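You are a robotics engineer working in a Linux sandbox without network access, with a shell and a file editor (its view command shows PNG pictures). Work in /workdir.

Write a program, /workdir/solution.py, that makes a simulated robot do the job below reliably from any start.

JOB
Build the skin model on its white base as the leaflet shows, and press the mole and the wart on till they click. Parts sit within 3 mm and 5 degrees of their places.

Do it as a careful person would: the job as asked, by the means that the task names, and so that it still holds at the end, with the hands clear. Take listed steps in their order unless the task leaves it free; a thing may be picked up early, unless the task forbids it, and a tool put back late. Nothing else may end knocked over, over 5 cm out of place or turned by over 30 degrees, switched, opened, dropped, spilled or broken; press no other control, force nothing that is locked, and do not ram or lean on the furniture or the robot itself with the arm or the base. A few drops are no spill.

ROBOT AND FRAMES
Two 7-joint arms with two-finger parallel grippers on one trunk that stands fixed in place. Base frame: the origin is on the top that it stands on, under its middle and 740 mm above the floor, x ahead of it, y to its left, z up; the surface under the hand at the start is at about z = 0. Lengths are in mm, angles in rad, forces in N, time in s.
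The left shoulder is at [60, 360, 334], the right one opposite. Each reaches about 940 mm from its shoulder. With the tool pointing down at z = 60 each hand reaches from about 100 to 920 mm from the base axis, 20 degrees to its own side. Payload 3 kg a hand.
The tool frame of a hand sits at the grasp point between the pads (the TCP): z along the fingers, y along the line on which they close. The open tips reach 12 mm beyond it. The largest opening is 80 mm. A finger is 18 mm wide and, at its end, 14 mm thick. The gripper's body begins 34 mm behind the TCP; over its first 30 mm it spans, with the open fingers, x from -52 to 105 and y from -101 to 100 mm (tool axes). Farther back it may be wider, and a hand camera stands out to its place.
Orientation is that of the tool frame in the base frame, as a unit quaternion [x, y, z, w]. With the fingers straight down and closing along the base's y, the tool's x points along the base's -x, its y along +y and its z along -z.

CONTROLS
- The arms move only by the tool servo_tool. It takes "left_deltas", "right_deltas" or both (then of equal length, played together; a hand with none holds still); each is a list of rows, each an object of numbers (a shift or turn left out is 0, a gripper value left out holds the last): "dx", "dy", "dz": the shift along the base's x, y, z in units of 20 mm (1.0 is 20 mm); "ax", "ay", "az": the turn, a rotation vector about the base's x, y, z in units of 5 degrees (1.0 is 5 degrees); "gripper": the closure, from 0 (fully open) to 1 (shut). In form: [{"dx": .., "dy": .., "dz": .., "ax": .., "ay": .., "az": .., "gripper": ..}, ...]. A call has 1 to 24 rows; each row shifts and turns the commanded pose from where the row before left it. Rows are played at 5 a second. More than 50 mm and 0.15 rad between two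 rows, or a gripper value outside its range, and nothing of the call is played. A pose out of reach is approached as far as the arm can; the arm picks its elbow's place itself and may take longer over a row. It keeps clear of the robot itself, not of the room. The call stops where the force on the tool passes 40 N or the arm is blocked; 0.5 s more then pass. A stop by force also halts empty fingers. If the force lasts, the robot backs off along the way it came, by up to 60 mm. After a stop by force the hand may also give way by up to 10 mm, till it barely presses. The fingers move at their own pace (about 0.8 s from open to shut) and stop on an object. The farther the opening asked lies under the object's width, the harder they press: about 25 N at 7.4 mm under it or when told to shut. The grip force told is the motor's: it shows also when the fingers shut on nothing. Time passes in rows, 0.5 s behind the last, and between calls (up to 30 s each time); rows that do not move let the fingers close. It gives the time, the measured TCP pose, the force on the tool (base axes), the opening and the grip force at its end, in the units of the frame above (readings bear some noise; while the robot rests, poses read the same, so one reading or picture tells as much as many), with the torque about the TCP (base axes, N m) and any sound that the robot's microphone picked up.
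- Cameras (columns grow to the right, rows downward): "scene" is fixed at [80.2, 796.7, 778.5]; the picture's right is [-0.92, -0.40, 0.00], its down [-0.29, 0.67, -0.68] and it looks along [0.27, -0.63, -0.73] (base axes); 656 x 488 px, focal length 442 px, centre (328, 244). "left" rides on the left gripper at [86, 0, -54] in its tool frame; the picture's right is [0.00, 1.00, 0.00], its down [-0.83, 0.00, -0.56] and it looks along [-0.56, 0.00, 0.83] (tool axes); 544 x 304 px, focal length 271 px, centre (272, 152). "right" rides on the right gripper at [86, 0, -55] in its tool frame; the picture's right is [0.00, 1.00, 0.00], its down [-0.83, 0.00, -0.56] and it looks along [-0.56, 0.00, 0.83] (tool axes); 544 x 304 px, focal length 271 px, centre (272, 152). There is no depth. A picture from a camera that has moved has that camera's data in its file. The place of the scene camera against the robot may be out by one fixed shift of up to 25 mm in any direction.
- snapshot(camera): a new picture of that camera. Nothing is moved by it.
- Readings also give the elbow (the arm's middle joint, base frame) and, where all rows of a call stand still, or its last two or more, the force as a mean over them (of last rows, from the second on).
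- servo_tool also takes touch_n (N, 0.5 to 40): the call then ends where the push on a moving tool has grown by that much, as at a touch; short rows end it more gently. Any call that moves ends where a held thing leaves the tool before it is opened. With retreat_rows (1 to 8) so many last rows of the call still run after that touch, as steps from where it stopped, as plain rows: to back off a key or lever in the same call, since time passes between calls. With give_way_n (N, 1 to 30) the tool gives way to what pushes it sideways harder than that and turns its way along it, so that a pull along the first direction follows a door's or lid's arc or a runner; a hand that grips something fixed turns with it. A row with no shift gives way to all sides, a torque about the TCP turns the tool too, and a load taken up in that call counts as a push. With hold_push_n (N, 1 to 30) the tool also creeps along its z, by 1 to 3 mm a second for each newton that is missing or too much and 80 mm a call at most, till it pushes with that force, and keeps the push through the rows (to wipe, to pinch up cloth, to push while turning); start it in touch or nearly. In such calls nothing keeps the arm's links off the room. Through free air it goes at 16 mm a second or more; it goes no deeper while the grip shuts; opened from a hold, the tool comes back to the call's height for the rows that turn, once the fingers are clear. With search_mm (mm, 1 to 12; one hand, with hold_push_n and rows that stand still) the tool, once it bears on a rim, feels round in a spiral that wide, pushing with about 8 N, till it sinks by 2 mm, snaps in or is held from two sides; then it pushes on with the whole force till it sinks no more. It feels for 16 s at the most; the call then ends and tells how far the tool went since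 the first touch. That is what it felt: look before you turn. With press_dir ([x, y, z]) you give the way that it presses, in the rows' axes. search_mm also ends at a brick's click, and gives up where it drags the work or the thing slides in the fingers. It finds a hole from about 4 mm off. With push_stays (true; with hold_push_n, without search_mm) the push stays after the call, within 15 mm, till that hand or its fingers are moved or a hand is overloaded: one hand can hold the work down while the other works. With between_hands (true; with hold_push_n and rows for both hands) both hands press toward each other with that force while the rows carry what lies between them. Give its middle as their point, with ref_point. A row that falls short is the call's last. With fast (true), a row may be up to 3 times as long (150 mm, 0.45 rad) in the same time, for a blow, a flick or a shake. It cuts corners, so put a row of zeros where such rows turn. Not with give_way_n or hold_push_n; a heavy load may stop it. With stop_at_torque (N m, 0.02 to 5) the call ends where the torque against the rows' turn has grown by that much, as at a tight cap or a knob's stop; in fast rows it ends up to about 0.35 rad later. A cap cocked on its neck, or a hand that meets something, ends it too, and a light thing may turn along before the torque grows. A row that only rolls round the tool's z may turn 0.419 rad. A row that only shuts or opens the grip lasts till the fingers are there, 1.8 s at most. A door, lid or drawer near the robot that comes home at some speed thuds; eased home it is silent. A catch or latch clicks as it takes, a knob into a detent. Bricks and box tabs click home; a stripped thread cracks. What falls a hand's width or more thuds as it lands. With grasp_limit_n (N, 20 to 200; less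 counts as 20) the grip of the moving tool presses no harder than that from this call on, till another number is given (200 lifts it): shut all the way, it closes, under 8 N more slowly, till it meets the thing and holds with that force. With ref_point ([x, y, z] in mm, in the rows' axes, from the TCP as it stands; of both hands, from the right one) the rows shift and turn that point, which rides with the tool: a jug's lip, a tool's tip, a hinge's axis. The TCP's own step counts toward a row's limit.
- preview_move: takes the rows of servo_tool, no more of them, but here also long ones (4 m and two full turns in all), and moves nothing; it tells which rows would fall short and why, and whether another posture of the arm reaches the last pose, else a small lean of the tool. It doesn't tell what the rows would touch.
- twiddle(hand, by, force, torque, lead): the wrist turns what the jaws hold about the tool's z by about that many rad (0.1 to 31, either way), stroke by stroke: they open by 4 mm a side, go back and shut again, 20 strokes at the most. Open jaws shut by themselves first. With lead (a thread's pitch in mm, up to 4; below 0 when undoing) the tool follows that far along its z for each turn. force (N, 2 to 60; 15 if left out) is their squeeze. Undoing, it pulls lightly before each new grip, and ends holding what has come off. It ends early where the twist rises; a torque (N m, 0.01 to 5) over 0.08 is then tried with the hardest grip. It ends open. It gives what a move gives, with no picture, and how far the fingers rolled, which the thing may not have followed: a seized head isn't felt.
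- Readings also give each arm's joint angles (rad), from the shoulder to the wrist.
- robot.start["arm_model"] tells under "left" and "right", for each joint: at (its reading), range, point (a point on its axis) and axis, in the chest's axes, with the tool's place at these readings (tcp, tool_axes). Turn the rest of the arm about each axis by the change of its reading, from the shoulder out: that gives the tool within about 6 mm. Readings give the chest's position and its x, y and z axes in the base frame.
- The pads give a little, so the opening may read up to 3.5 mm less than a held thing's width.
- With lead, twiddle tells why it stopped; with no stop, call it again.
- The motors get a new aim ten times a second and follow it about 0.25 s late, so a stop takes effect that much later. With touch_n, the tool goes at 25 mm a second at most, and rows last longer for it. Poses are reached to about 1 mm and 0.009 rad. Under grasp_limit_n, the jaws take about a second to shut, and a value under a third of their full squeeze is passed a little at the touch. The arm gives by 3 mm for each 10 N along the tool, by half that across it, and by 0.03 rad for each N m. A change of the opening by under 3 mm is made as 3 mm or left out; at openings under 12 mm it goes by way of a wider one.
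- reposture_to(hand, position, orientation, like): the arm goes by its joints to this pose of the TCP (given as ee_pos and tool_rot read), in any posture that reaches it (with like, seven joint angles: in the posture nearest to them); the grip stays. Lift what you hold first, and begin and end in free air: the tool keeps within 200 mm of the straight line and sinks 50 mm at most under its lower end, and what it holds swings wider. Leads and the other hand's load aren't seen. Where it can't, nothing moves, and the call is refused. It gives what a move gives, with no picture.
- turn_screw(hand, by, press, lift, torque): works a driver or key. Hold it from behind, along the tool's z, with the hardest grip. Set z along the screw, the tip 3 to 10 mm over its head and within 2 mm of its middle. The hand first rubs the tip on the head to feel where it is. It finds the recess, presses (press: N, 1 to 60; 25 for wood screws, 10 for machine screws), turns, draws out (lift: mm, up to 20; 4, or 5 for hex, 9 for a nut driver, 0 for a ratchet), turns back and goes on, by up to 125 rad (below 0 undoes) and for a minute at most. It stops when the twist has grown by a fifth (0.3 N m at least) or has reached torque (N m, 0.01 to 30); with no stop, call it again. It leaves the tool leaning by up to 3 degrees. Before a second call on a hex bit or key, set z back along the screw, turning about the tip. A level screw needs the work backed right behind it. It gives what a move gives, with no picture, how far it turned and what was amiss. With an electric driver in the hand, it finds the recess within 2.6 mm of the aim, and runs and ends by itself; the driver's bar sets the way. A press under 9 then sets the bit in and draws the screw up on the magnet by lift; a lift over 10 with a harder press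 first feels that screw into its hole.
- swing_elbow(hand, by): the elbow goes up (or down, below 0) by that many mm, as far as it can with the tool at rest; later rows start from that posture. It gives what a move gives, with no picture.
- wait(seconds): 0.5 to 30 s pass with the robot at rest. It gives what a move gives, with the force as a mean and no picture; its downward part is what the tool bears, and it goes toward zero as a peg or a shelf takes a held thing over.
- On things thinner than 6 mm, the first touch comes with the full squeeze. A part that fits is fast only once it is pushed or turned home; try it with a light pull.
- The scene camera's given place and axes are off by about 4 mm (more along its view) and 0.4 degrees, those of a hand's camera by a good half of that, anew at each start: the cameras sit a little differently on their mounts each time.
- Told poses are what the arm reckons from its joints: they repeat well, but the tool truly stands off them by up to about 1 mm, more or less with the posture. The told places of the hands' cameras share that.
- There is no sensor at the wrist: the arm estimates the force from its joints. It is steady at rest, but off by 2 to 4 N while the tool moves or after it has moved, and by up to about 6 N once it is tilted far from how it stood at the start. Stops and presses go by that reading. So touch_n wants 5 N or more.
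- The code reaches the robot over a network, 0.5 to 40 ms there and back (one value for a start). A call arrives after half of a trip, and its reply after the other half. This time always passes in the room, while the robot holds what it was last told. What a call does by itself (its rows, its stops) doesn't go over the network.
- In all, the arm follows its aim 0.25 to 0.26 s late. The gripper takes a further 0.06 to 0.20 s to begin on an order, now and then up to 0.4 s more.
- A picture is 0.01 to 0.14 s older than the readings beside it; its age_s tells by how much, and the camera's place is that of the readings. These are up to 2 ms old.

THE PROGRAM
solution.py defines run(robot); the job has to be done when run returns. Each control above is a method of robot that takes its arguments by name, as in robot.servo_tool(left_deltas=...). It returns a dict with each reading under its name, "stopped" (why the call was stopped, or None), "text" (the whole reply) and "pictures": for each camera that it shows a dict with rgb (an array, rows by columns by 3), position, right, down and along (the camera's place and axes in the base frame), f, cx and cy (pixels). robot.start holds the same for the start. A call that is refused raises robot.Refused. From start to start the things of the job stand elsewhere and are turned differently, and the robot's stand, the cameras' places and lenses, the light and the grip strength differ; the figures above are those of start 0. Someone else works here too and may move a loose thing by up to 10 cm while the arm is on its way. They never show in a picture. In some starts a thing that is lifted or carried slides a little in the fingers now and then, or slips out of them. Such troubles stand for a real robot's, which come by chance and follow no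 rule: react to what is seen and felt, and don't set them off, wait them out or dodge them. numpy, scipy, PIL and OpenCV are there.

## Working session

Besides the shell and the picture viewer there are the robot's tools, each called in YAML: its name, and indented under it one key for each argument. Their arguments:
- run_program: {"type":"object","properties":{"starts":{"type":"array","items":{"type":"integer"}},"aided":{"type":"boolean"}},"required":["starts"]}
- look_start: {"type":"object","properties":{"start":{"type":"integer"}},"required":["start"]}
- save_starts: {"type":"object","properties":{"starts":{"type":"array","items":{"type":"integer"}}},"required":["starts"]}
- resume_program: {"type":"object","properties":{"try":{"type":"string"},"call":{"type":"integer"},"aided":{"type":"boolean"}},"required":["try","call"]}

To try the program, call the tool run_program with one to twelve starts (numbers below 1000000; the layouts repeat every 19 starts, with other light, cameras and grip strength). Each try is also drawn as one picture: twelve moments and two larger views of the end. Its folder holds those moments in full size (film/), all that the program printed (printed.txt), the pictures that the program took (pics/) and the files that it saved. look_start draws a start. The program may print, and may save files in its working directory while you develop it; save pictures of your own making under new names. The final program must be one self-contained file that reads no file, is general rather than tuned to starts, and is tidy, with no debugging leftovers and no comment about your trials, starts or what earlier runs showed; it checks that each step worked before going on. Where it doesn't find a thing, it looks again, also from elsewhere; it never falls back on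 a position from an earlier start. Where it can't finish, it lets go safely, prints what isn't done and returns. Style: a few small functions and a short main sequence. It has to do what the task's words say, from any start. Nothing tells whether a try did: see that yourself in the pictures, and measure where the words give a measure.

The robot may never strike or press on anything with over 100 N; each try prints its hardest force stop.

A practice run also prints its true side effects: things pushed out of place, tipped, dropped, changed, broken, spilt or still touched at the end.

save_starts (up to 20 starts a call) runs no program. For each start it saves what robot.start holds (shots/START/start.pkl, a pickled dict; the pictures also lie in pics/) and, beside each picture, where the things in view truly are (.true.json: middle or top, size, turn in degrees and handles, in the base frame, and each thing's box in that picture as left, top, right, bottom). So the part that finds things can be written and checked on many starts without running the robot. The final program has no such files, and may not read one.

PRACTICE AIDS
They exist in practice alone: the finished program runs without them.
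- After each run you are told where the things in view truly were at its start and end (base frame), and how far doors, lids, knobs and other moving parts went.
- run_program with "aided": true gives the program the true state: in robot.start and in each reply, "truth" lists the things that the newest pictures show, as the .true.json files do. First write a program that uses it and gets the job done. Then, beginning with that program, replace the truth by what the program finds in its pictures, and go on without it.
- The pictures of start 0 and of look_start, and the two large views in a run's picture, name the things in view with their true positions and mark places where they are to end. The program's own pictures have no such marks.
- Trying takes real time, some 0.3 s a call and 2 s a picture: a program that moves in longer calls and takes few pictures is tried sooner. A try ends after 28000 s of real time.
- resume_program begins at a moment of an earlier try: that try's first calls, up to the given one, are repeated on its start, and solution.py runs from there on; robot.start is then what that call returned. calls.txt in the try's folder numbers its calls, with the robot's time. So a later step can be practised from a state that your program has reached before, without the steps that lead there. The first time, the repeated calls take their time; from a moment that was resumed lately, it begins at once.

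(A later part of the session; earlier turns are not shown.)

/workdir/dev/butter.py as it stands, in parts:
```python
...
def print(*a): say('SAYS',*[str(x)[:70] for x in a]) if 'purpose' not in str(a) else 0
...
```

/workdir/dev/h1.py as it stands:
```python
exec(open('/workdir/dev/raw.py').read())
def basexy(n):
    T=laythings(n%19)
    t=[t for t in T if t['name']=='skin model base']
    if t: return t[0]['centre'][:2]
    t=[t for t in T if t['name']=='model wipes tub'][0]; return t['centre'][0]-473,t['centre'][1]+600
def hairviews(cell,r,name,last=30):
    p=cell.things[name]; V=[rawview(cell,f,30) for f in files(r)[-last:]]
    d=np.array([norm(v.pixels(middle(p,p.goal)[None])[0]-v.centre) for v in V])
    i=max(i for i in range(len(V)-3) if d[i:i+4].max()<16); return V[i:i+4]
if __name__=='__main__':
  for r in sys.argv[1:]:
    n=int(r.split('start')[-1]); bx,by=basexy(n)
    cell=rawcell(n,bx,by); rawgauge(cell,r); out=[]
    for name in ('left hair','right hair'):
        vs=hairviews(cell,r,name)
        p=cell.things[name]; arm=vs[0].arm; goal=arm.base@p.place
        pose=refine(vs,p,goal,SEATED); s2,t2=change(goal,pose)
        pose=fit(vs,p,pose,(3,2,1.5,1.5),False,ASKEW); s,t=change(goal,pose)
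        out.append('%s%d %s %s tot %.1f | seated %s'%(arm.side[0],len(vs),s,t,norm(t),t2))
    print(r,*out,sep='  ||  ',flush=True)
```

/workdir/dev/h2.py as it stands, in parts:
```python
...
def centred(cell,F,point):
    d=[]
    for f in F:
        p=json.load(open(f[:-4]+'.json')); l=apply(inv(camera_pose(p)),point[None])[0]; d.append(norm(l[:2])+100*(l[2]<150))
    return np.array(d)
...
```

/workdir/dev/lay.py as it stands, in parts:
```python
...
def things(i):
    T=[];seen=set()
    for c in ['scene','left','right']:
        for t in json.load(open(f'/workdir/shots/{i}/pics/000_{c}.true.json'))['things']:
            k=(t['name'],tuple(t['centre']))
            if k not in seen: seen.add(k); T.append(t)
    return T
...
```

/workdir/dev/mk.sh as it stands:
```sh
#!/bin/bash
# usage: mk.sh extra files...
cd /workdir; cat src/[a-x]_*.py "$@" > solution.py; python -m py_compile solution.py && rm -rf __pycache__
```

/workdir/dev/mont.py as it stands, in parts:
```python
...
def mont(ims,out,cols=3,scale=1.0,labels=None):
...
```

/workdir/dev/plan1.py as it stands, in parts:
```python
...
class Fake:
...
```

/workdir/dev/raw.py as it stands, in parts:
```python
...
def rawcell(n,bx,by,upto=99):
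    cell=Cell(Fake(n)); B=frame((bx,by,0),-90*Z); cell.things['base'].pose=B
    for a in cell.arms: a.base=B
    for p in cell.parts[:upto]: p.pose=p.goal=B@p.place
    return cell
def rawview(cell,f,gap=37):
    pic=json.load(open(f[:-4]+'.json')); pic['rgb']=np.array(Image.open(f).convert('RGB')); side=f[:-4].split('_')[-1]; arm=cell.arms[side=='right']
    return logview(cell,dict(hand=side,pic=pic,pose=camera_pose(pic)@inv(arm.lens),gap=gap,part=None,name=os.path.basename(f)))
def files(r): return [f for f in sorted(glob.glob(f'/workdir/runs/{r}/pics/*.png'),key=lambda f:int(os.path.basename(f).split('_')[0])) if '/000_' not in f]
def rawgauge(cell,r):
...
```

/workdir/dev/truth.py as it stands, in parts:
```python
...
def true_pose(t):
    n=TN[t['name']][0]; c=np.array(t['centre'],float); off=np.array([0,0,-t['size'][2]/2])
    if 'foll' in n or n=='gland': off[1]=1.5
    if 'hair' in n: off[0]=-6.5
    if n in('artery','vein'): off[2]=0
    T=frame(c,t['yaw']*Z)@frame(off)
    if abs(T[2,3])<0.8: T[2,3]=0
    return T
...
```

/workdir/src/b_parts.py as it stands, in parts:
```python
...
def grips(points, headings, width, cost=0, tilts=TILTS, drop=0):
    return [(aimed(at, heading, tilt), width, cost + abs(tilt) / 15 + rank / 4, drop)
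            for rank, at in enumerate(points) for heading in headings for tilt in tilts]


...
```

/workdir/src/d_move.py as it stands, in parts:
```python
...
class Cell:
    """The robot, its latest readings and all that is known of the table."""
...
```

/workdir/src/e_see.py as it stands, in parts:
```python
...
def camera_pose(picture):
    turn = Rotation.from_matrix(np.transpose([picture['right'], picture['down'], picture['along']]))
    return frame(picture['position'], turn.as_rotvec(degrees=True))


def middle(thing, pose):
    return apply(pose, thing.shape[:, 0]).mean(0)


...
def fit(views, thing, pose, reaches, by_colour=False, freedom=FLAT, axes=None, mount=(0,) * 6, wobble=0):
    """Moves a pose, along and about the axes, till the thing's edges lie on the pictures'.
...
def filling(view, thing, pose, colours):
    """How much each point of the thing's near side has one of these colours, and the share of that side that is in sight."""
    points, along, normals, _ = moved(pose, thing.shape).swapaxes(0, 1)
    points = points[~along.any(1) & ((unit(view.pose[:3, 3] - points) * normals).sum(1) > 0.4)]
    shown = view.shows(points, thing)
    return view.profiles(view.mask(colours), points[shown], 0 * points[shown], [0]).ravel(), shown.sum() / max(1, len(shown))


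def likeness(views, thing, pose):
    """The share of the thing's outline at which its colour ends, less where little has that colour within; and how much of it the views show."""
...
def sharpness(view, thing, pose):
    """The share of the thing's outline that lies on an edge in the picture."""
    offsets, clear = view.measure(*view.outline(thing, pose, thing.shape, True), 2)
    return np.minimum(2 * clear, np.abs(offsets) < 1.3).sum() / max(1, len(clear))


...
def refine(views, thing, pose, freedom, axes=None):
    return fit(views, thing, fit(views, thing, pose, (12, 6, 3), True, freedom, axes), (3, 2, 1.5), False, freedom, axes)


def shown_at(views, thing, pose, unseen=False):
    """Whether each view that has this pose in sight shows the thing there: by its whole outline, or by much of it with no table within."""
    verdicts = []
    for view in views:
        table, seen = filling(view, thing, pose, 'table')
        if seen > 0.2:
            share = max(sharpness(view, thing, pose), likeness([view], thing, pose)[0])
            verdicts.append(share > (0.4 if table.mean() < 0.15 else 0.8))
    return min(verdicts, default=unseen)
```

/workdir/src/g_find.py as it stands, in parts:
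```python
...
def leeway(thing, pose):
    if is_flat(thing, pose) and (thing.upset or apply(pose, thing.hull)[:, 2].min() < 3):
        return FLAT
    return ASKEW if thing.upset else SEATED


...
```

run_program:
  starts: [94,98,99,100,101,102,103,104,105,106]

```text
start 94: the program ran to its end; ended at 1043 s after 658 calls; force stops 0; side effects: none; picture: runs/041_start94/film.png
truly, at the start (base frame, mm): fat layer middle [190.0, 593.0, 15.0], turned -103.0 degrees; dermis layer middle [316.0, 36.0, 22.0], turned 99.0 degrees; outer skin layer middle [432.0, 342.0, 7.0], turned 20.0 degrees; hair follicle middle [300.0, -240.0, 17.0], turned 105.0 degrees; hair follicle middle [337.0, 641.0, 17.0], turned -87.0 degrees; sweat gland middle [378.0, 202.0, 17.0], turned -164.0 degrees; model artery middle [427.0, -46.0, 20.0], turned -86.0 degrees; model vein middle [430.0, -91.0, 20.0], turned -86.0 degrees; model hair middle [440.0, -144.0, 56.0], turned -26.0 degrees; model hair middle [443.0, -188.0, 56.0], turned -26.0 degrees; model mole middle [471.0, 630.0, 8.0], turned -47.0 degrees; model wart middle [507.0, 87.0, 8.0], turned 168.0 degrees; model parts rest middle [431.0, -112.0, 16.0], turned -86.0 degrees; leaflet middle [664.0, 236.0, 133.0], turned -93.0 degrees; model wipes tub middle [749.0, -350.0, 70.0], turned -102.0 degrees
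truly, at the end (base frame, mm): fat layer middle [284.0, 250.0, 33.0], turned -90.0 degrees; dermis layer middle [285.0, 250.0, 70.0], turned -90.0 degrees; outer skin layer middle [284.0, 250.0, 99.0], turned -90.0 degrees; model hair middle [273.0, 282.0, 114.0], turned -90.0 degrees; model hair middle [273.0, 202.0, 114.0], turned -90.0 degrees; model mole middle [294.0, 318.0, 115.0], turned -76.0 degrees; model wart middle [294.0, 182.0, 115.0], turned 139.0 degrees
Once more, as the gland has moved.

start 98: the program ran to its end; ended at 998 s after 618 calls; force stops 0; side effects: none; picture: runs/041_start98/film.png
truly, at the start (base frame, mm): fat layer middle [243.0, 261.0, 15.0], turned 1.0 degrees; dermis layer middle [480.0, -462.0, 22.0], turned -33.0 degrees; outer skin layer middle [420.0, 257.0, 7.0], turned -83.0 degrees; hair follicle middle [409.0, -281.0, 17.0], turned 113.0 degrees; hair follicle middle [386.0, 552.0, 17.0], turned 145.0 degrees; sweat gland middle [365.0, 370.0, 17.0], turned -13.0 degrees; model artery middle [482.0, -221.0, 20.0], turned -92.0 degrees; model vein middle [480.0, -266.0, 20.0], turned -92.0 degrees; model hair middle [485.0, -319.0, 56.0], turned -32.0 degrees; model hair middle [483.0, -363.0, 56.0], turned -32.0 degrees; model mole middle [354.0, 234.0, 8.0], turned -73.0 degrees; model wart middle [423.0, -86.0, 8.0], turned 145.0 degrees; leaflet middle [657.0, -11.0, 133.0], turned -92.0 degrees; model parts rest middle [480.0, -287.0, 16.0], turned -92.0 degrees; model wipes tub middle [749.0, -550.0, 70.0], turned -102.0 degrees; skin model base middle [276.0, 50.0, 58.0], turned -90.0 degrees
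truly, at the end (base frame, mm): fat layer middle [284.0, 50.0, 33.0], turned -90.0 degrees; dermis layer middle [284.0, 50.0, 70.0], turned -90.0 degrees; outer skin layer middle [284.0, 50.0, 99.0], turned -90.0 degrees; model hair middle [272.0, 2.0, 114.0], turned -88.0 degrees; model hair middle [272.0, 82.0, 114.0], turned -89.0 degrees; model mole middle [294.0, 118.0, 115.0], turned -73.0 degrees; model wart middle [294.0, -18.0, 115.0], turned 145.0 degrees
Once more, as the dermis has moved.

start 99: the program ran to its end; ended at 960 s after 606 calls; force stops 0; side effects: none; picture: runs/041_start99/film.png
truly, at the start (base frame, mm): fat layer middle [355.0, 387.0, 15.0], turned 153.0 degrees; dermis layer middle [442.0, -46.0, 22.0], turned -129.0 degrees; outer skin layer middle [456.0, 108.0, 7.0], turned 11.0 degrees; hair follicle middle [274.0, -395.0, 17.0], turned 33.0 degrees; sweat gland middle [419.0, -188.0, 17.0], turned -129.0 degrees; model artery middle [468.0, -309.0, 20.0], turned -97.0 degrees; model vein middle [463.0, -353.0, 20.0], turned -97.0 degrees; model hair middle [464.0, -407.0, 56.0], turned -36.0 degrees; model hair middle [458.0, -450.0, 56.0], turned -36.0 degrees; model mole middle [507.0, 257.0, 8.0], turned 75.0 degrees; model parts rest middle [461.0, -374.0, 16.0], turned -97.0 degrees; leaflet middle [679.0, 22.0, 133.0], turned -87.0 degrees; skin model base middle [276.0, -50.0, 58.0], turned -90.0 degrees; model wipes tub middle [749.0, -650.0, 70.0], turned -102.0 degrees
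truly, at the end (base frame, mm): fat layer middle [285.0, -50.0, 33.0], turned -90.0 degrees; dermis layer middle [285.0, -50.0, 70.0], turned -90.0 degrees; outer skin layer middle [284.0, -50.0, 99.0], turned -90.0 degrees; hair follicle middle [271.0, -90.0, 75.0], turned -91.0 degrees; hair follicle middle [271.0, -10.0, 75.0], turned -90.0 degrees; sweat gland middle [271.0, -51.0, 75.0], turned -90.0 degrees; model vein middle [283.0, -70.0, 48.0], turned 90.0 degrees; model hair middle [273.0, -18.0, 114.0], turned -90.0 degrees; model hair middle [273.0, -98.0, 114.0], turned -89.0 degrees; model mole middle [294.0, 18.0, 115.0], turned 30.0 degrees; model wart middle [294.0, -118.0, 115.0], turned 108.0 degrees
Once more, as the left follicle has moved.

start 100: the program ran to its end; ended at 959 s after 606 calls; force stops 0; side effects: none; picture: runs/041_start100/film.png
truly, at the start (base frame, mm): fat layer middle [230.0, 211.0, 15.0], turned 24.0 degrees; dermis layer middle [528.0, -319.0, 22.0], turned 95.0 degrees; outer skin layer middle [455.0, 134.0, 7.0], turned 148.0 degrees; hair follicle middle [442.0, -163.0, 17.0], turned 11.0 degrees; hair follicle middle [408.0, 323.0, 17.0], turned -15.0 degrees; sweat gland middle [448.0, -86.0, 17.0], turned 134.0 degrees; model artery middle [439.0, -355.0, 20.0], turned -100.0 degrees; model vein middle [431.0, -399.0, 20.0], turned -100.0 degrees; model hair middle [427.0, -452.0, 56.0], turned -40.0 degrees; model hair middle [420.0, -496.0, 56.0], turned -40.0 degrees; model mole middle [497.0, 248.0, 8.0], turned 70.0 degrees; model wart middle [385.0, -269.0, 8.0], turned -34.0 degrees; leaflet middle [673.0, 16.0, 133.0], turned -87.0 degrees; model parts rest middle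 [427.0, -420.0, 16.0], turned -100.0 degrees; skin model base middle [276.0, -50.0, 58.0], turned -90.0 degrees
truly, at the end (base frame, mm): fat layer middle [284.0, -50.0, 33.0], turned -90.0 degrees; dermis layer middle [284.0, -50.0, 70.0], turned -90.0 degrees; outer skin layer middle [284.0, -50.0, 99.0], turned -90.0 degrees; hair follicle middle [270.0, -10.0, 75.0], turned -90.0 degrees; hair follicle middle [270.0, -90.0, 75.0], turned -90.0 degrees; sweat gland middle [270.0, -49.0, 75.0], turned -90.0 degrees; model artery middle [284.0, -29.0, 48.0], turned -90.0 degrees; model vein middle [283.0, -70.0, 48.0], turned 90.0 degrees; model hair middle [272.0, -97.0, 114.0], turned -90.0 degrees; model hair middle [271.0, -17.0, 114.0], turned -91.0 degrees; model mole middle [294.0, 18.0, 115.0], turned 54.0 degrees; model wart middle [294.0, -118.0, 115.0], turned -35.0 degrees
Once more, as the dermis has moved.

start 101: the program ran to its end; ended at 1019 s after 631 calls; force stops 0; side effects: none; picture: runs/041_start101/film.png
truly, at the start (base frame, mm): fat layer middle [134.0, 214.0, 15.0], turned -131.0 degrees; outer skin layer middle [615.0, 287.0, 7.0], turned -47.0 degrees; hair follicle middle [412.0, 101.0, 17.0], turned -68.0 degrees; hair follicle middle [377.0, 158.0, 17.0], turned -78.0 degrees; sweat gland middle [343.0, 247.0, 17.0], turned -107.0 degrees; model artery middle [444.0, -177.0, 20.0], turned -87.0 degrees; model vein middle [447.0, -222.0, 20.0], turned -87.0 degrees; model hair middle [456.0, -274.0, 56.0], turned -27.0 degrees; model hair middle [458.0, -318.0, 56.0], turned -27.0 degrees; model mole middle [400.0, 225.0, 8.0], turned 126.0 degrees; model wart middle [338.0, -215.0, 8.0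], turned -153.0 degrees; leaflet middle [666.0, -30.0, 133.0], turned -91.0 degrees; model parts rest middle [448.0, -243.0, 16.0], turned -87.0 degrees; skin model base middle [276.0, 50.0, 58.0], turned -90.0 degrees; model wipes tub middle [749.0, -550.0, 70.0], turned -102.0 degrees
truly, at the end (base frame, mm): fat layer middle [284.0, 51.0, 33.0], turned -90.0 degrees; dermis layer middle [284.0, 50.0, 70.0], turned -90.0 degrees; outer skin layer middle [284.0, 50.0, 99.0], turned -90.0 degrees; model hair middle [272.0, 3.0, 114.0], turned -89.0 degrees; model hair middle [272.0, 83.0, 114.0], turned -89.0 degrees; model mole middle [294.0, 118.0, 115.0], turned 141.0 degrees; model wart middle [294.0, -18.0, 115.0], turned 176.0 degrees

start 102: the program ran to its end; ended at 994 s after 620 calls; force stops 0; side effects: none; picture: runs/041_start102/film.png
truly, at the start (base frame, mm): fat layer middle [364.0, 260.0, 15.0], turned -108.0 degrees; dermis layer middle [95.0, -554.0, 22.0], turned -125.0 degrees; outer skin layer middle [400.0, -73.0, 7.0], turned 88.0 degrees; hair follicle middle [418.0, -230.0, 17.0], turned -110.0 degrees; hair follicle middle [162.0, 3.0, 17.0], turned 42.0 degrees; sweat gland middle [476.0, -117.0, 17.0], turned 118.0 degrees; model artery middle [335.0, -375.0, 20.0], turned -65.0 degrees; model vein middle [354.0, -415.0, 20.0], turned -65.0 degrees; model hair middle [382.0, -461.0, 56.0], turned -5.0 degrees; model hair middle [401.0, -501.0, 56.0], turned -5.0 degrees; model mole middle [499.0, 47.0, 8.0], turned 108.0 degrees; model wart middle [487.0, -238.0, 8.0], turned 69.0 degrees; leaflet middle [648.0, -55.0, 133.0], turned -85.0 degrees; model parts rest middle [363.0, -435.0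, 16.0], turned -65.0 degrees
truly, at the end (base frame, mm): fat layer middle [284.0, -150.0, 33.0], turned -90.0 degrees; dermis layer middle [284.0, -150.0, 70.0], turned -90.0 degrees; outer skin layer middle [284.0, -151.0, 99.0], turned -90.0 degrees; hair follicle middle [271.0, -111.0, 75.0], turned -90.0 degrees; hair follicle middle [270.0, -190.0, 75.0], turned -89.0 degrees; sweat gland middle [270.0, -150.0, 75.0], turned -91.0 degrees; model hair middle [273.0, -118.0, 114.0], turned -91.0 degrees; model hair middle [272.0, -198.0, 114.0], turned -91.0 degrees; model mole middle [294.0, -82.0, 115.0], turned 32.0 degrees; model wart middle [294.0, -218.0, 115.0], turned 53.0 degrees

start 103: the program ran to its end; ended at 967 s after 604 calls; force stops 0; side effects: none; picture: runs/041_start103/film.png
truly, at the start (base frame, mm): fat layer middle [265.0, 156.0, 15.0], turned -49.0 degrees; dermis layer middle [462.0, -95.0, 22.0], turned 78.0 degrees; outer skin layer middle [463.0, 88.0, 7.0], turned -161.0 degrees; hair follicle middle [446.0, -305.0, 17.0], turned 98.0 degrees; hair follicle middle [512.0, 267.0, 17.0], turned 132.0 degrees; sweat gland middle [366.0, 354.0, 17.0], turned -75.0 degrees; model artery middle [407.0, -376.0, 20.0], turned -116.0 degrees; model vein middle [388.0, -416.0, 20.0], turned -116.0 degrees; model hair middle [370.0, -466.0, 56.0], turned -56.0 degrees; model hair middle [351.0, -506.0, 56.0], turned -56.0 degrees; model mole middle [392.0, 420.0, 8.0], turned 145.0 degrees; model wart middle [482.0, -382.0, 8.0], turned 169.0 degrees; leaflet middle [673.0, -1.0, 133.0], turned -88.0 degrees; model parts rest middle [378.0, -435.0, 16.0], turned -116.0 degrees; skin model base middle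 [276.0, -50.0, 58.0], turned -90.0 degrees; model wipes tub middle [749.0, -650.0, 70.0], turned -102.0 degrees
truly, at the end (base frame, mm): fat layer middle [284.0, -50.0, 33.0], turned -90.0 degrees; dermis layer middle [284.0, -50.0, 70.0], turned -90.0 degrees; outer skin layer middle [284.0, -50.0, 99.0], turned -90.0 degrees; hair follicle middle [271.0, -10.0, 75.0], turned -91.0 degrees; hair follicle middle [270.0, -90.0, 75.0], turned -91.0 degrees; sweat gland middle [271.0, -50.0, 75.0], turned -91.0 degrees; model artery middle [284.0, -30.0, 48.0], turned -90.0 degrees; model vein middle [284.0, -70.0, 48.0], turned -90.0 degrees; model hair middle [272.0, -18.0, 114.0], turned -90.0 degrees; model hair middle [272.0, -98.0, 114.0], turned -89.0 degrees; model mole middle [294.0, 18.0, 115.0], turned -125.0 degrees; model wart middle [294.0, -118.0, 115.0], turned -131.0 degrees
Once more, as the mole has moved.

start 104: the program ran to its end; ended at 1338 s after 759 calls; force stops 0; side effects: none; picture: runs/041_start104/film.png
truly, at the start (base frame, mm): fat layer middle [467.0, 120.0, 15.0], turned 93.0 degrees; dermis layer middle [195.0, -505.0, 22.0], turned 139.0 degrees; outer skin layer middle [135.0, -62.0, 7.0], turned 72.0 degrees; hair follicle middle [388.0, -342.0, 17.0], turned -88.0 degrees; hair follicle middle [531.0, -67.0, 17.0], turned 93.0 degrees; sweat gland middle [478.0, -253.0, 17.0], turned 108.0 degrees; model artery middle [323.0, -524.0, 20.0], turned -82.0 degrees; model vein middle [329.0, -569.0, 20.0], turned -82.0 degrees; model hair middle [342.0, -620.0, 56.0], turned -22.0 degrees; model hair middle [348.0, -664.0, 56.0], turned -22.0 degrees; model mole middle [486.0, -63.0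, 8.0], turned -141.0 degrees; model wart middle [551.0, -554.0, 8.0], turned -14.0 degrees; leaflet middle [692.0, -225.0, 133.0], turned -88.0 degrees; model parts rest middle [331.0, -590.0, 16.0], turned -82.0 degrees; skin model base middle [276.0, -250.0, 58.0], turned -90.0 degrees
truly, at the end (base frame, mm): fat layer middle [284.0, -250.0, 33.0], turned -90.0 degrees; dermis layer middle [285.0, -250.0, 70.0], turned -90.0 degrees; outer skin layer middle [285.0, -250.0, 99.0], turned -90.0 degrees; hair follicle middle [271.0, -210.0, 75.0], turned -90.0 degrees; hair follicle middle [271.0, -290.0, 75.0], turned -90.0 degrees; sweat gland middle [270.0, -249.0, 75.0], turned -90.0 degrees; model hair middle [273.0, -218.0, 114.0], turned -90.0 degrees; model hair middle [274.0, -298.0, 114.0], turned -91.0 degrees; model mole middle [294.0, -182.0, 115.0], turned -157.0 degrees; model wart middle [294.0, -318.0, 115.0], turned 19.0 degrees
Once more, as the right arm stopped: stopped in row 8 (right hand): the held thing left the tool; the commanded pose is now the measured one.

start 105: the program ran to its end; ended at 1025 s after 648 calls; force stops 0; side effects: none; picture: runs/041_start105/film.png
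truly, at the start (base frame, mm): fat layer middle [284.0, 212.0, 15.0], turned 154.0 degrees; dermis layer middle [290.0, -243.0, 22.0], turned -180.0 degrees; outer skin layer middle [433.0, 167.0, 7.0], turned 81.0 degrees; hair follicle middle [296.0, 87.0, 17.0], turned -151.0 degrees; hair follicle middle [440.0, 293.0, 17.0], turned 133.0 degrees; sweat gland middle [359.0, -85.0, 17.0], turned -110.0 degrees; model artery middle [264.0, -333.0, 20.0], turned -64.0 degrees; model vein middle [284.0, -373.0, 20.0], turned -64.0 degrees; model hair middle [313.0, -418.0, 56.0], turned -4.0 degrees; model hair middle [333.0, -457.0, 56.0], turned -4.0 degrees; model mole middle [484.0, 397.0, 8.0], turned -159.0 degrees; leaflet middle [624.0, -127.0, 133.0], turned -101.0 degrees; model parts rest middle [293.0, -392.0, 16.0], turned -64.0 degrees; skin model base middle [226.0, -50.0, 58.0], turned -90.0 degrees
truly, at the end (base frame, mm): fat layer middle [233.0, -50.0, 33.0], turned -90.0 degrees; dermis layer middle [234.0, -50.0, 70.0], turned -90.0 degrees; outer skin layer middle [234.0, -50.0, 99.0], turned -90.0 degrees; model artery middle [233.0, -30.0, 48.0], turned -90.0 degrees; model vein middle [235.0, -70.0, 48.0], turned 90.0 degrees; model hair middle [223.0, -98.0, 114.0], turned -92.0 degrees; model hair middle [222.0, -18.0, 114.0], turned -91.0 degrees; model mole middle [244.0, 18.0, 115.0], turned 112.0 degrees; model wart middle [244.0, -118.0, 115.0], turned 105.0 degrees
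Once more, as the gland has moved.

start 106: the program ran to its end; ended at 1010 s after 625 calls; force stops 0; side effects: none; picture: runs/041_start106/film.png
truly, at the start (base frame, mm): fat layer middle [264.0, 336.0, 15.0], turned 52.0 degrees; dermis layer middle [274.0, -172.0, 22.0], turned 14.0 degrees; outer skin layer middle [385.0, 312.0, 7.0], turned 92.0 degrees; hair follicle middle [383.0, -32.0, 17.0], turned 155.0 degrees; hair follicle middle [245.0, 205.0, 17.0], turned -10.0 degrees; sweat gland middle [393.0, 59.0, 17.0], turned -70.0 degrees; model artery middle [301.0, -301.0, 20.0], turned -53.0 degrees; model vein middle [328.0, -337.0, 20.0], turned -53.0 degrees; model hair middle [365.0, -376.0, 56.0], turned 7.0 degrees; model hair middle [391.0, -411.0, 56.0], turned 7.0 degrees; model mole middle [280.0, 461.0, 8.0], turned -5.0 degrees; leaflet middle [576.0, 45.0, 133.0], turned -86.0 degrees; model parts rest middle [341.0, -354.0, 16.0], turned -53.0 degrees; skin model base middle [276.0, 50.0, 58.0], turned -90.0 degrees; model wipes tub middle [749.0, -550.0, 70.0], turned -102.0 degrees
truly, at the end (base frame, mm): fat layer middle [284.0, 50.0, 33.0], turned -90.0 degrees; dermis layer middle [284.0, 50.0, 70.0], turned -90.0 degrees; outer skin layer middle [284.0, 50.0, 99.0], turned -90.0 degrees; hair follicle middle [270.0, 90.0, 75.0], turned -89.0 degrees; hair follicle middle [271.0, 10.0, 75.0], turned -90.0 degrees; sweat gland middle [271.0, 50.0, 75.0], turned -89.0 degrees; model hair middle [272.0, 83.0, 114.0], turned -90.0 degrees; model hair middle [272.0, 3.0, 114.0], turned -90.0 degrees; model mole middle [294.0, 118.0, 115.0], turned -21.0 degrees; model wart middle [294.0, -18.0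, 115.0], turned 28.0 degrees
Once more, as the left arm falls short.
```

```bash
cd /workdir && cat > /tmp/v.py <<'E'
exec(open('/workdir/dev/h2.py').read().split('out=[]')[0])
tl=lambda T:np.degrees(np.arccos(np.clip(-T[2,2],-1,1)))*np.sign(T[2,0])
for n,name in ((94,'sweat gland'),(98,'dermis layer'),(99,'hair follicle'),(100,'dermis layer'),(103,'model mole'),(105,'sweat gland')):
    cell=Cell(Fake(n)); F=files(f'041_start{n}')
    T=np.array([(camera_pose(json.load(open(f[:-4]+'.json')))@inv(cell.arms['right' in os.path.basename(f)].lens))[:3,3] for f in F]); T=T[T[:,2]<48]
    print(n,name,'nearest grasp to its start place:',[round(norm(T[:,:2]-t['centre'][:2],axis=1).min()) for t in LAY[n%19] if t['name']==name])
cell=Cell(Fake(106)); F=files('041_start106'); C=open('runs/041_start106/calls.txt').read().splitlines()
snaps=[i for i,c in enumerate(C) if 'snapshot' in c]; print(len(snaps),len(F))
seq=''.join({'servo_tool':'s','snapshot':'P','reposture_to':'r'}[c.split()[3]] for c in C); print(seq[-260:])
for f,i in list(zip(F,snaps))[-58:-20]:
    side='right' in os.path.basename(f); P=camera_pose(json.load(open(f[:-4]+'.json')))@inv(cell.arms[side].lens)
    if not side and 's' in seq[i-1:i+2]: print(i+1,os.path.basename(f),P[:3,3].round(),'%d'%tl(P),seq[i+1:i+6])
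E
python3 /tmp/v.py
```

```text
94 sweat gland nearest grasp to its start place: [75]
98 dermis layer nearest grasp to its start place: [110]
99 hair follicle nearest grasp to its start place: [2, 99]
100 dermis layer nearest grasp to its start place: [21]
103 model mole nearest grasp to its start place: [1]
105 sweat gland nearest grasp to its start place: [1]
158 158
PrPrPrrPrPsrPsPsssssPsPssrrsPssssssssrPrPrrrrPrrPrPrrPsrrPsPssssPsPssrrrrsPsssssssssrrrrPrPrPrPrrrPrPrPrrPsrrPsPsssPsPssrrsPsssssssrPrPrPrPrrrrrPrrPsrrPsPsssssPsPssrrsPsssssssssssssssssrrrPrrrPsrrPssrrPrrPsrrPsPsssPsPssrsPsssssssssssssssrrrrrPrPrPrPrrPrPrPrPrr
419 464_left.png [ 356. -365.  177.] 20 srrPs
423 468_left.png [ 365. -376.  187.] 1 sPsss
425 470_left.png [ 364. -376.  134.] 1 ssssP
430 476_left.png [ 363. -376.   85.] 1 sPssr
432 478_left.png [ 363. -376.   85.] 1 ssrrr
440 486_left.png [272.  86. 216.] 0 sssss
513 562_left.png [302. 411.  67.] 44 srrPs
517 567_left.png [301. 466.  96.] 23 sPsss
519 569_left.png [279. 461.  45.] 23 sssss
525 575_left.png [280. 461.  20.] 23 sPssr
```

```bash
cd /workdir && cat > /tmp/v.py <<'E'
exec(open('/workdir/dev/h2.py').read().split('out=[]')[0])
S=[]
for n,name in ((103,'model mole'),(105,'sweat gland')):
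    cell=Cell(Fake(n)); F=files(f'041_start{n}'); t=[t for t in LAY[n%19] if t['name']==name][0]
    T=np.array([(camera_pose(json.load(open(f[:-4]+'.json')))@inv(cell.arms['right' in os.path.basename(f)].lens))[:3,3] for f in F])
    i=min(i for i in range(len(F)) if T[i,2]<70 and norm(T[i,:2]-t['centre'][:2])<8); S+=F[i-1:i+4]
S+=files('041_start106')[-17:-12]
mont([Image.open(f).convert('RGB').point(lambda v:min(255,int(v*1.2))) for f in S],'/tmp/h.png',5,0.55,[os.path.basename(f)[:-4] for f in S])
E
python3 /tmp/v.py
```

```text
(no output)
```

View /tmp/h.png

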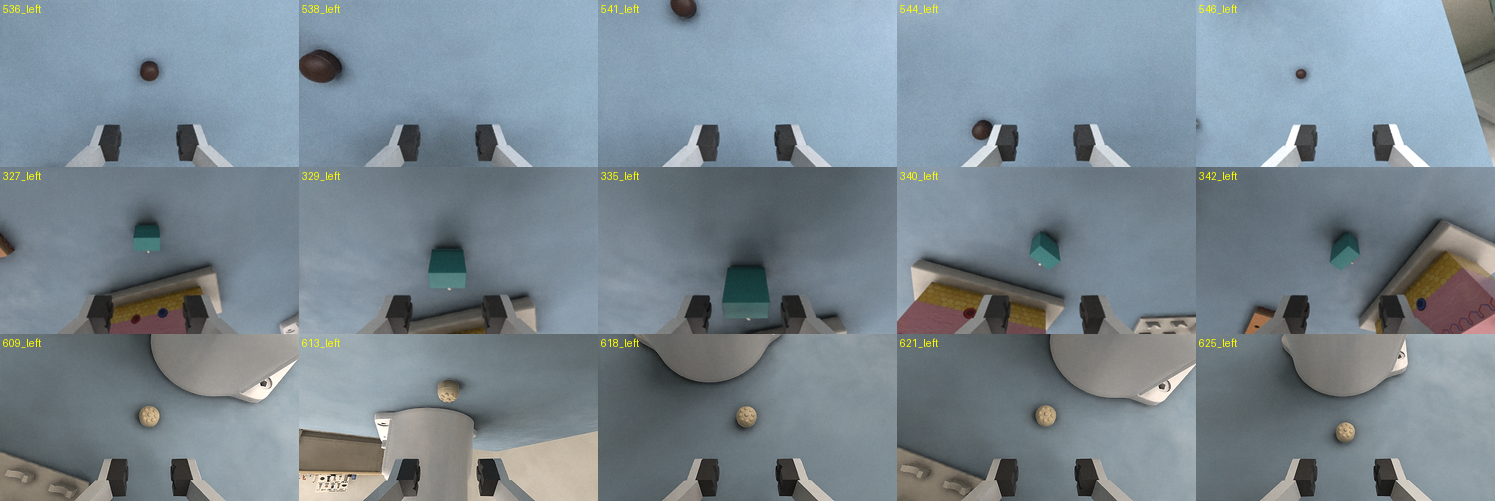

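```bash
cd /workdir && cat > dev/h10.py <<'E'
exec(open('/workdir/dev/h2.py').read().split('out=[]')[0])
R=[]
for r in sys.argv[2:]:
    n=int(r.split('start')[-1]); bx,by=basexy(n); cell=rawcell(n,bx,by,0); rawgauge(cell,r); F=files(r)
    C=open(f'/workdir/runs/{r}/calls.txt').read().splitlines(); seq=''.join(c.split()[3][:2] for c in C)[1::2]; snaps=[i for i,c in enumerate(C) if 'snapshot' in c]
    for t in LAY[n%19]:
        if t['name'] in ('hair follicle','sweat gland','model mole','model wart','model artery','model vein'):
            p=cell.things[TN[t['name']][0]]; P=true_pose(t); d=centred(cell,F,middle(p,P)); I=[i for i in range(len(F)-5) if d[i:i+2].max()<8 and seq[snaps[i+3]-1]=='e' and seq[snaps[i+4]-1]=='e']
            if not I: continue
            i=I[0]; V=[rawview(cell,f,45) for f in F[i:i+2]]; P=refine(V,p,P,leeway(p,P))
            if not shown_at(V,p,P): continue
            for k in (2,3,4):
                v=rawview(cell,F[i+k],p.grips[0].width+18); Q=fit([v],p,P,(6,3,2),freedom=(1,1,0,0,0,1)); tb,seen=filling(v,p,Q,'table')
                if seen>.2: R.append((n,p.name,k,F[i+k],sharpness(v,p,Q),likeness([v],p,Q)[0],tb.mean(),filling(v,p,Q,p.colours)[0].mean(),shown_at([v],p,Q)))
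pickle.dump(R,open(sys.argv[1],'wb'))
E
export OMP_NUM_THREADS=1 OPENBLAS_NUM_THREADS=1; R=($(ls runs | grep -E '^0(38|39|40|41)_')); python3 dev/h10.py /tmp/ca.pkl ${R[@]:0:20} > /tmp/a.txt 2>&1 & python3 dev/h10.py /tmp/cb.pkl ${R[@]:20} > /tmp/b.txt 2>&1; wait; cat /tmp/a.txt /tmp/b.txt; python3 - <<'E'
import pickle
R=pickle.load(open('/tmp/ca.pkl','rb'))+pickle.load(open('/tmp/cb.pkl','rb')); print(len(R),'sharp like table own')
m=lambda r:max(max(r[4:6])-.8,min(max(r[4:6])-.4,.15-r[6]))
for r in sorted(R,key=m)[:16]: print(r[0],r[1],r[2],'%.2f %.2f %.2f %.2f'%r[4:8],r[8])
E
```

```text
810 sharp like table own
94 gland 3 0.07 0.00 1.00 0.00 False
99 left follicle 4 0.11 0.00 1.00 0.00 False
99 left follicle 3 0.13 0.00 1.00 0.00 False
94 gland 4 0.14 0.00 1.00 0.00 False
103 mole 4 0.26 0.00 1.00 0.00 False
103 mole 3 0.29 0.00 1.00 0.00 False
105 gland 4 0.81 0.61 0.27 0.73 True
80 gland 4 0.82 0.60 0.39 0.61 True
99 gland 4 0.88 0.56 0.32 0.68 True
90 vein 4 0.69 0.78 0.07 0.91 True
74 gland 4 0.84 0.81 0.06 0.86 True
79 gland 2 0.83 0.88 0.05 0.79 True
98 vein 4 0.68 0.74 0.05 0.91 True
86 vein 4 0.87 0.79 0.05 0.91 True
70 gland 4 0.85 0.84 0.05 0.86 True
80 vein 4 0.88 0.88 0.05 0.91 True
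```

```bash
cd /workdir && sed -i 's/share > (0.4 if table.mean() < 0.15 else 0.8)/share > (0.4 if table.mean() < 0.15 else 0.7)/; s/by its whole outline, or by much of it with no table within/by most of its outline, or by less of it with no table within/' src/e_see.py && bash dev/mk.sh && diff solution.py old/solution_v12.py; cp solution.py old/solution_v13.py && cp -r src old/src13
```

```text
790c790
<     """Whether each view that has this pose in sight shows the thing there: by most of its outline, or by less of it with no table within."""
---
>     """Whether each view that has this pose in sight shows the thing there: by its whole outline, or by much of it with no table within."""
796c796
<             verdicts.append(share > (0.4 if table.mean() < 0.15 else 0.7))
---
>             verdicts.append(share > (0.4 if table.mean() < 0.15 else 0.8))
```

run_program:
  starts: [107,108,109,110,111,112,113,114,115,116,117,118]

```text
start 107: the simulator could not run this start; take another

start 108: the program ran to its end; ended at 1063 s after 621 calls; force stops 0; side effects: none; picture: runs/042_start108/film.png
truly, at the start (base frame, mm): fat layer middle [226.0, 235.0, 15.0], turned -18.0 degrees; dermis layer middle [217.0, -425.0, 22.0], turned -148.0 degrees; outer skin layer middle [292.0, 496.0, 7.0], turned -149.0 degrees; hair follicle middle [284.0, -208.0, 17.0], turned 110.0 degrees; hair follicle middle [278.0, 344.0, 17.0], turned -53.0 degrees; sweat gland middle [480.0, 3.0, 17.0], turned 142.0 degrees; model artery middle [387.0, -320.0, 20.0], turned -104.0 degrees; model vein middle [377.0, -364.0, 20.0], turned -104.0 degrees; model hair middle [370.0, -417.0, 56.0], turned -44.0 degrees; model hair middle [359.0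, -460.0, 56.0], turned -44.0 degrees; model mole middle [375.0, 16.0, 8.0], turned -18.0 degrees; model wart middle [401.0, -267.0, 8.0], turned 7.0 degrees; leaflet middle [660.0, -35.0, 133.0], turned -86.0 degrees; model parts rest middle [372.0, -385.0, 16.0], turned -104.0 degrees; skin model base middle [276.0, -50.0, 58.0], turned -90.0 degrees; model wipes tub middle [749.0, -650.0, 70.0], turned -102.0 degrees
truly, at the end (base frame, mm): fat layer middle [284.0, -50.0, 33.0], turned -90.0 degrees; dermis layer middle [284.0, -50.0, 70.0], turned -90.0 degrees; outer skin layer middle [285.0, -50.0, 99.0], turned -90.0 degrees; model vein middle [284.0, -70.0, 48.0], turned 90.0 degrees; model hair middle [272.0, -98.0, 114.0], turned -91.0 degrees; model hair middle [273.0, -18.0, 114.0], turned -89.0 degrees; model mole middle [294.0, 18.0, 115.0], turned -94.0 degrees; model wart middle [294.0, -118.0, 115.0], turned -37.0 degrees
Once more, as the gland has moved.

start 109: the simulator could not run this start; take another

start 110: the simulator could not run this start; take another

start 111: the simulator could not run this start; take another

start 112: the simulator could not run this start; take another

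start 113: the simulator could not run this start; take another

start 114: the simulator could not run this start; take another

start 115: the simulator could not run this start; take another

start 116: the simulator could not run this start; take another

start 117: the simulator could not run this start; take another

start 118: the simulator could not run this start; take another
```

```bash
cd /workdir; df -h /workdir /tmp | cat; du -sh runs shots 2>/dev/null; free -m | head -2; ls -d runs/042*; ps -u $(id -u) -o pid,pcpu,rss,args --sort=-rss | head -5 | cut -c1-140
```

```text
Filesystem      Size  Used Avail Use% Mounted on
/dev/vda        252G  8.5G   73G  11% /
/dev/vda        252G  8.5G   73G  11% /
7.0G	runs
53M	shots
               total        used        free      shared  buff/cache   available
Mem:            3984         380        3591          13         248        3604
runs/042_start107
runs/042_start108
runs/042_start109
runs/042_start110
runs/042_start111
runs/042_start112
runs/042_start113
runs/042_start114
runs/042_start115
runs/042_start116
runs/042_start117
runs/042_start118
  PID %CPU   RSS COMMAND
24660  0.0  3992 ps -u 1000 -o pid,pcpu,rss,args --sort=-rss
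24662  0.0  3388 cut -c1-140
24661  0.0  3352 head -5
24650  0.0  2960 bash /dev/fd/3
```

```bash
cd /workdir && for d in runs/042_start107 runs/042_start109 runs/042_start118; do ls -l --time-style=+%T $d | tail -n +2 | awk '{printf "%s(%s,%s) ",$NF,$5,$6}'; echo; done; cmp solution.py old/solution_v13.py && echo unchanged
```

```text
pics(4096,11:13:51) printed.txt(0,11:12:01) solution.py(75219,11:12:00) 
pics(4096,11:14:15) printed.txt(0,11:12:20) solution.py(75219,11:12:19) 
pics(4096,11:14:11) printed.txt(0,11:12:19) solution.py(75219,11:12:18) 
unchanged
```

run_program:
  starts: [126,128,129]

```text
start 126: the program ran to its end; ended at 914 s after 593 calls; force stops 0; side effects: none; picture: runs/043_start126/film.png
truly, at the start (base frame, mm): fat layer middle [476.0, 131.0, 15.0], turned -90.0 degrees; dermis layer middle [184.0, -117.0, 22.0], turned -101.0 degrees; outer skin layer middle [354.0, 535.0, 7.0], turned -99.0 degrees; hair follicle middle [467.0, -131.0, 17.0], turned -87.0 degrees; hair follicle middle [369.0, 235.0, 17.0], turned 155.0 degrees; sweat gland middle [453.0, 256.0, 17.0], turned 93.0 degrees; model artery middle [365.0, -28.0, 20.0], turned -107.0 degrees; model vein middle [352.0, -71.0, 20.0], turned -107.0 degrees; model hair middle [342.0, -123.0, 56.0], turned -47.0 degrees; model hair middle [329.0, -165.0, 56.0], turned -47.0 degrees; model mole middle [509.0, 498.0, 8.0], turned 114.0 degrees; model wart middle [259.0, -296.0, 8.0], turned -144.0 degrees; leaflet middle [669.0, 51.0, 133.0], turned -105.0 degrees; model parts rest middle [346.0, -91.0, 16.0], turned -107.0 degrees; model wipes tub middle [749.0, -450.0, 70.0], turned -102.0 degrees; skin model base middle [276.0, 150.0,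 58.0], turned -90.0 degrees
truly, at the end (base frame, mm): fat layer middle [284.0, 150.0, 33.0], turned -90.0 degrees; dermis layer middle [284.0, 149.0, 70.0], turned -90.0 degrees; outer skin layer middle [285.0, 149.0, 99.0], turned -90.0 degrees; model artery middle [285.0, 170.0, 48.0], turned 90.0 degrees; model vein middle [284.0, 130.0, 48.0], turned 90.0 degrees; model hair middle [272.0, 182.0, 114.0], turned -89.0 degrees; model hair middle [272.0, 102.0, 114.0], turned -89.0 degrees; model mole middle [294.0, 218.0, 115.0], turned 101.0 degrees; model wart middle [294.0, 82.0, 115.0], turned -158.0 degrees

start 128: the program ran to its end; ended at 1028 s after 640 calls; force stops 0; side effects: none; picture: runs/043_start128/film.png
truly, at the start (base frame, mm): dermis layer middle [232.0, -340.0, 22.0], turned -76.0 degrees; outer skin layer middle [420.0, 283.0, 7.0], turned 92.0 degrees; hair follicle middle [406.0, -212.0, 17.0], turned -99.0 degrees; hair follicle middle [529.0, 366.0, 17.0], turned -156.0 degrees; sweat gland middle [500.0, -115.0, 17.0], turned 117.0 degrees; model artery middle [509.0, -212.0, 20.0], turned -56.0 degrees; model vein middle [535.0, -249.0, 20.0], turned -56.0 degrees; model hair middle [570.0, -290.0, 56.0], turned 5.0 degrees; model hair middle [595.0, -326.0, 56.0], turned 5.0 degrees; model mole middle [499.0, 209.0, 8.0], turned -145.0 degrees; model wart middle [328.0, -502.0, 8.0], turned -112.0 degrees; leaflet middle [659.0, 76.0, 133.0], turned -93.0 degrees; model parts rest middle [547.0, -267.0, 16.0], turned -56.0 degrees; skin model base middle [276.0, -50.0, 58.0], turned -90.0 degrees
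truly, at the end (base frame, mm): fat layer middle [283.0, -51.0, 33.0], turned -90.0 degrees; dermis layer middle [284.0, -50.0, 70.0], turned -90.0 degrees; outer skin layer middle [284.0, -51.0, 99.0], turned -90.0 degrees; hair follicle middle [271.0, -11.0, 75.0], turned -90.0 degrees; hair follicle middle [270.0, -90.0, 75.0], turned -90.0 degrees; sweat gland middle [271.0, -51.0, 75.0], turned -90.0 degrees; model artery middle [284.0, -30.0, 48.0], turned -90.0 degrees; model vein middle [284.0, -71.0, 48.0], turned 90.0 degrees; model hair middle [272.0, -18.0, 114.0], turned -88.0 degrees; model hair middle [272.0, -98.0, 114.0], turned -90.0 degrees; model mole middle [294.0, 18.0, 115.0], turned 141.0 degrees; model wart middle [294.0, -118.0, 115.0], turned -81.0 degrees

start 129: the program ran to its end; ended at 1061 s after 643 calls; force stops 0; side effects: none; picture: runs/043_start129/film.png
truly, at the start (base frame, mm): fat layer middle [185.0, 641.0, 15.0], turned 49.0 degrees; dermis layer middle [231.0, 37.0, 22.0], turned -24.0 degrees; outer skin layer middle [444.0, 213.0, 7.0], turned 1.0 degrees; hair follicle middle [378.0, 90.0, 17.0], turned 14.0 degrees; hair follicle middle [482.0, 428.0, 17.0], turned -48.0 degrees; sweat gland middle [365.0, 434.0, 17.0], turned 154.0 degrees; model artery middle [421.0, -10.0, 20.0], turned -56.0 degrees; model vein middle [446.0, -47.0, 20.0], turned -56.0 degrees; model hair middle [481.0, -87.0, 56.0], turned 4.0 degrees; model hair middle [506.0, -124.0, 56.0], turned 4.0 degrees; model mole middle [344.0, 618.0, 8.0], turned -5.0 degrees; model wart middle [315.0, -112.0, 8.0], turned -46.0 degrees; leaflet middle [683.0, 290.0, 133.0], turned -84.0 degrees; model parts rest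 middle [458.0, -65.0, 16.0], turned -56.0 degrees; model wipes tub middle [749.0, -350.0, 70.0], turned -102.0 degrees
truly, at the end (base frame, mm): fat layer middle [284.0, 251.0, 33.0], turned -90.0 degrees; dermis layer middle [284.0, 250.0, 70.0], turned -90.0 degrees; outer skin layer middle [284.0, 250.0, 99.0], turned -90.0 degrees; hair follicle middle [270.0, 210.0, 75.0], turned -90.0 degrees; model hair middle [271.0, 282.0, 114.0], turned -90.0 degrees; model hair middle [272.0, 203.0, 114.0], turned -89.0 degrees; model mole middle [294.0, 319.0, 115.0], turned -50.0 degrees; model wart middle [294.0, 183.0, 115.0], turned -113.0 degrees
Once more, as the right arm stopped: stopped in row 7 (right hand): the held thing left the tool; the commanded pose is now the measured one.
```

```bash
cd /workdir && bash dev/mk.sh && cp solution.py old/solution_v14.py && cp -r src old/src14 && wc -l solution.py && grep -cE 'DBG|truth|open\(' solution.py
```

```text
1433 solution.py
0
```

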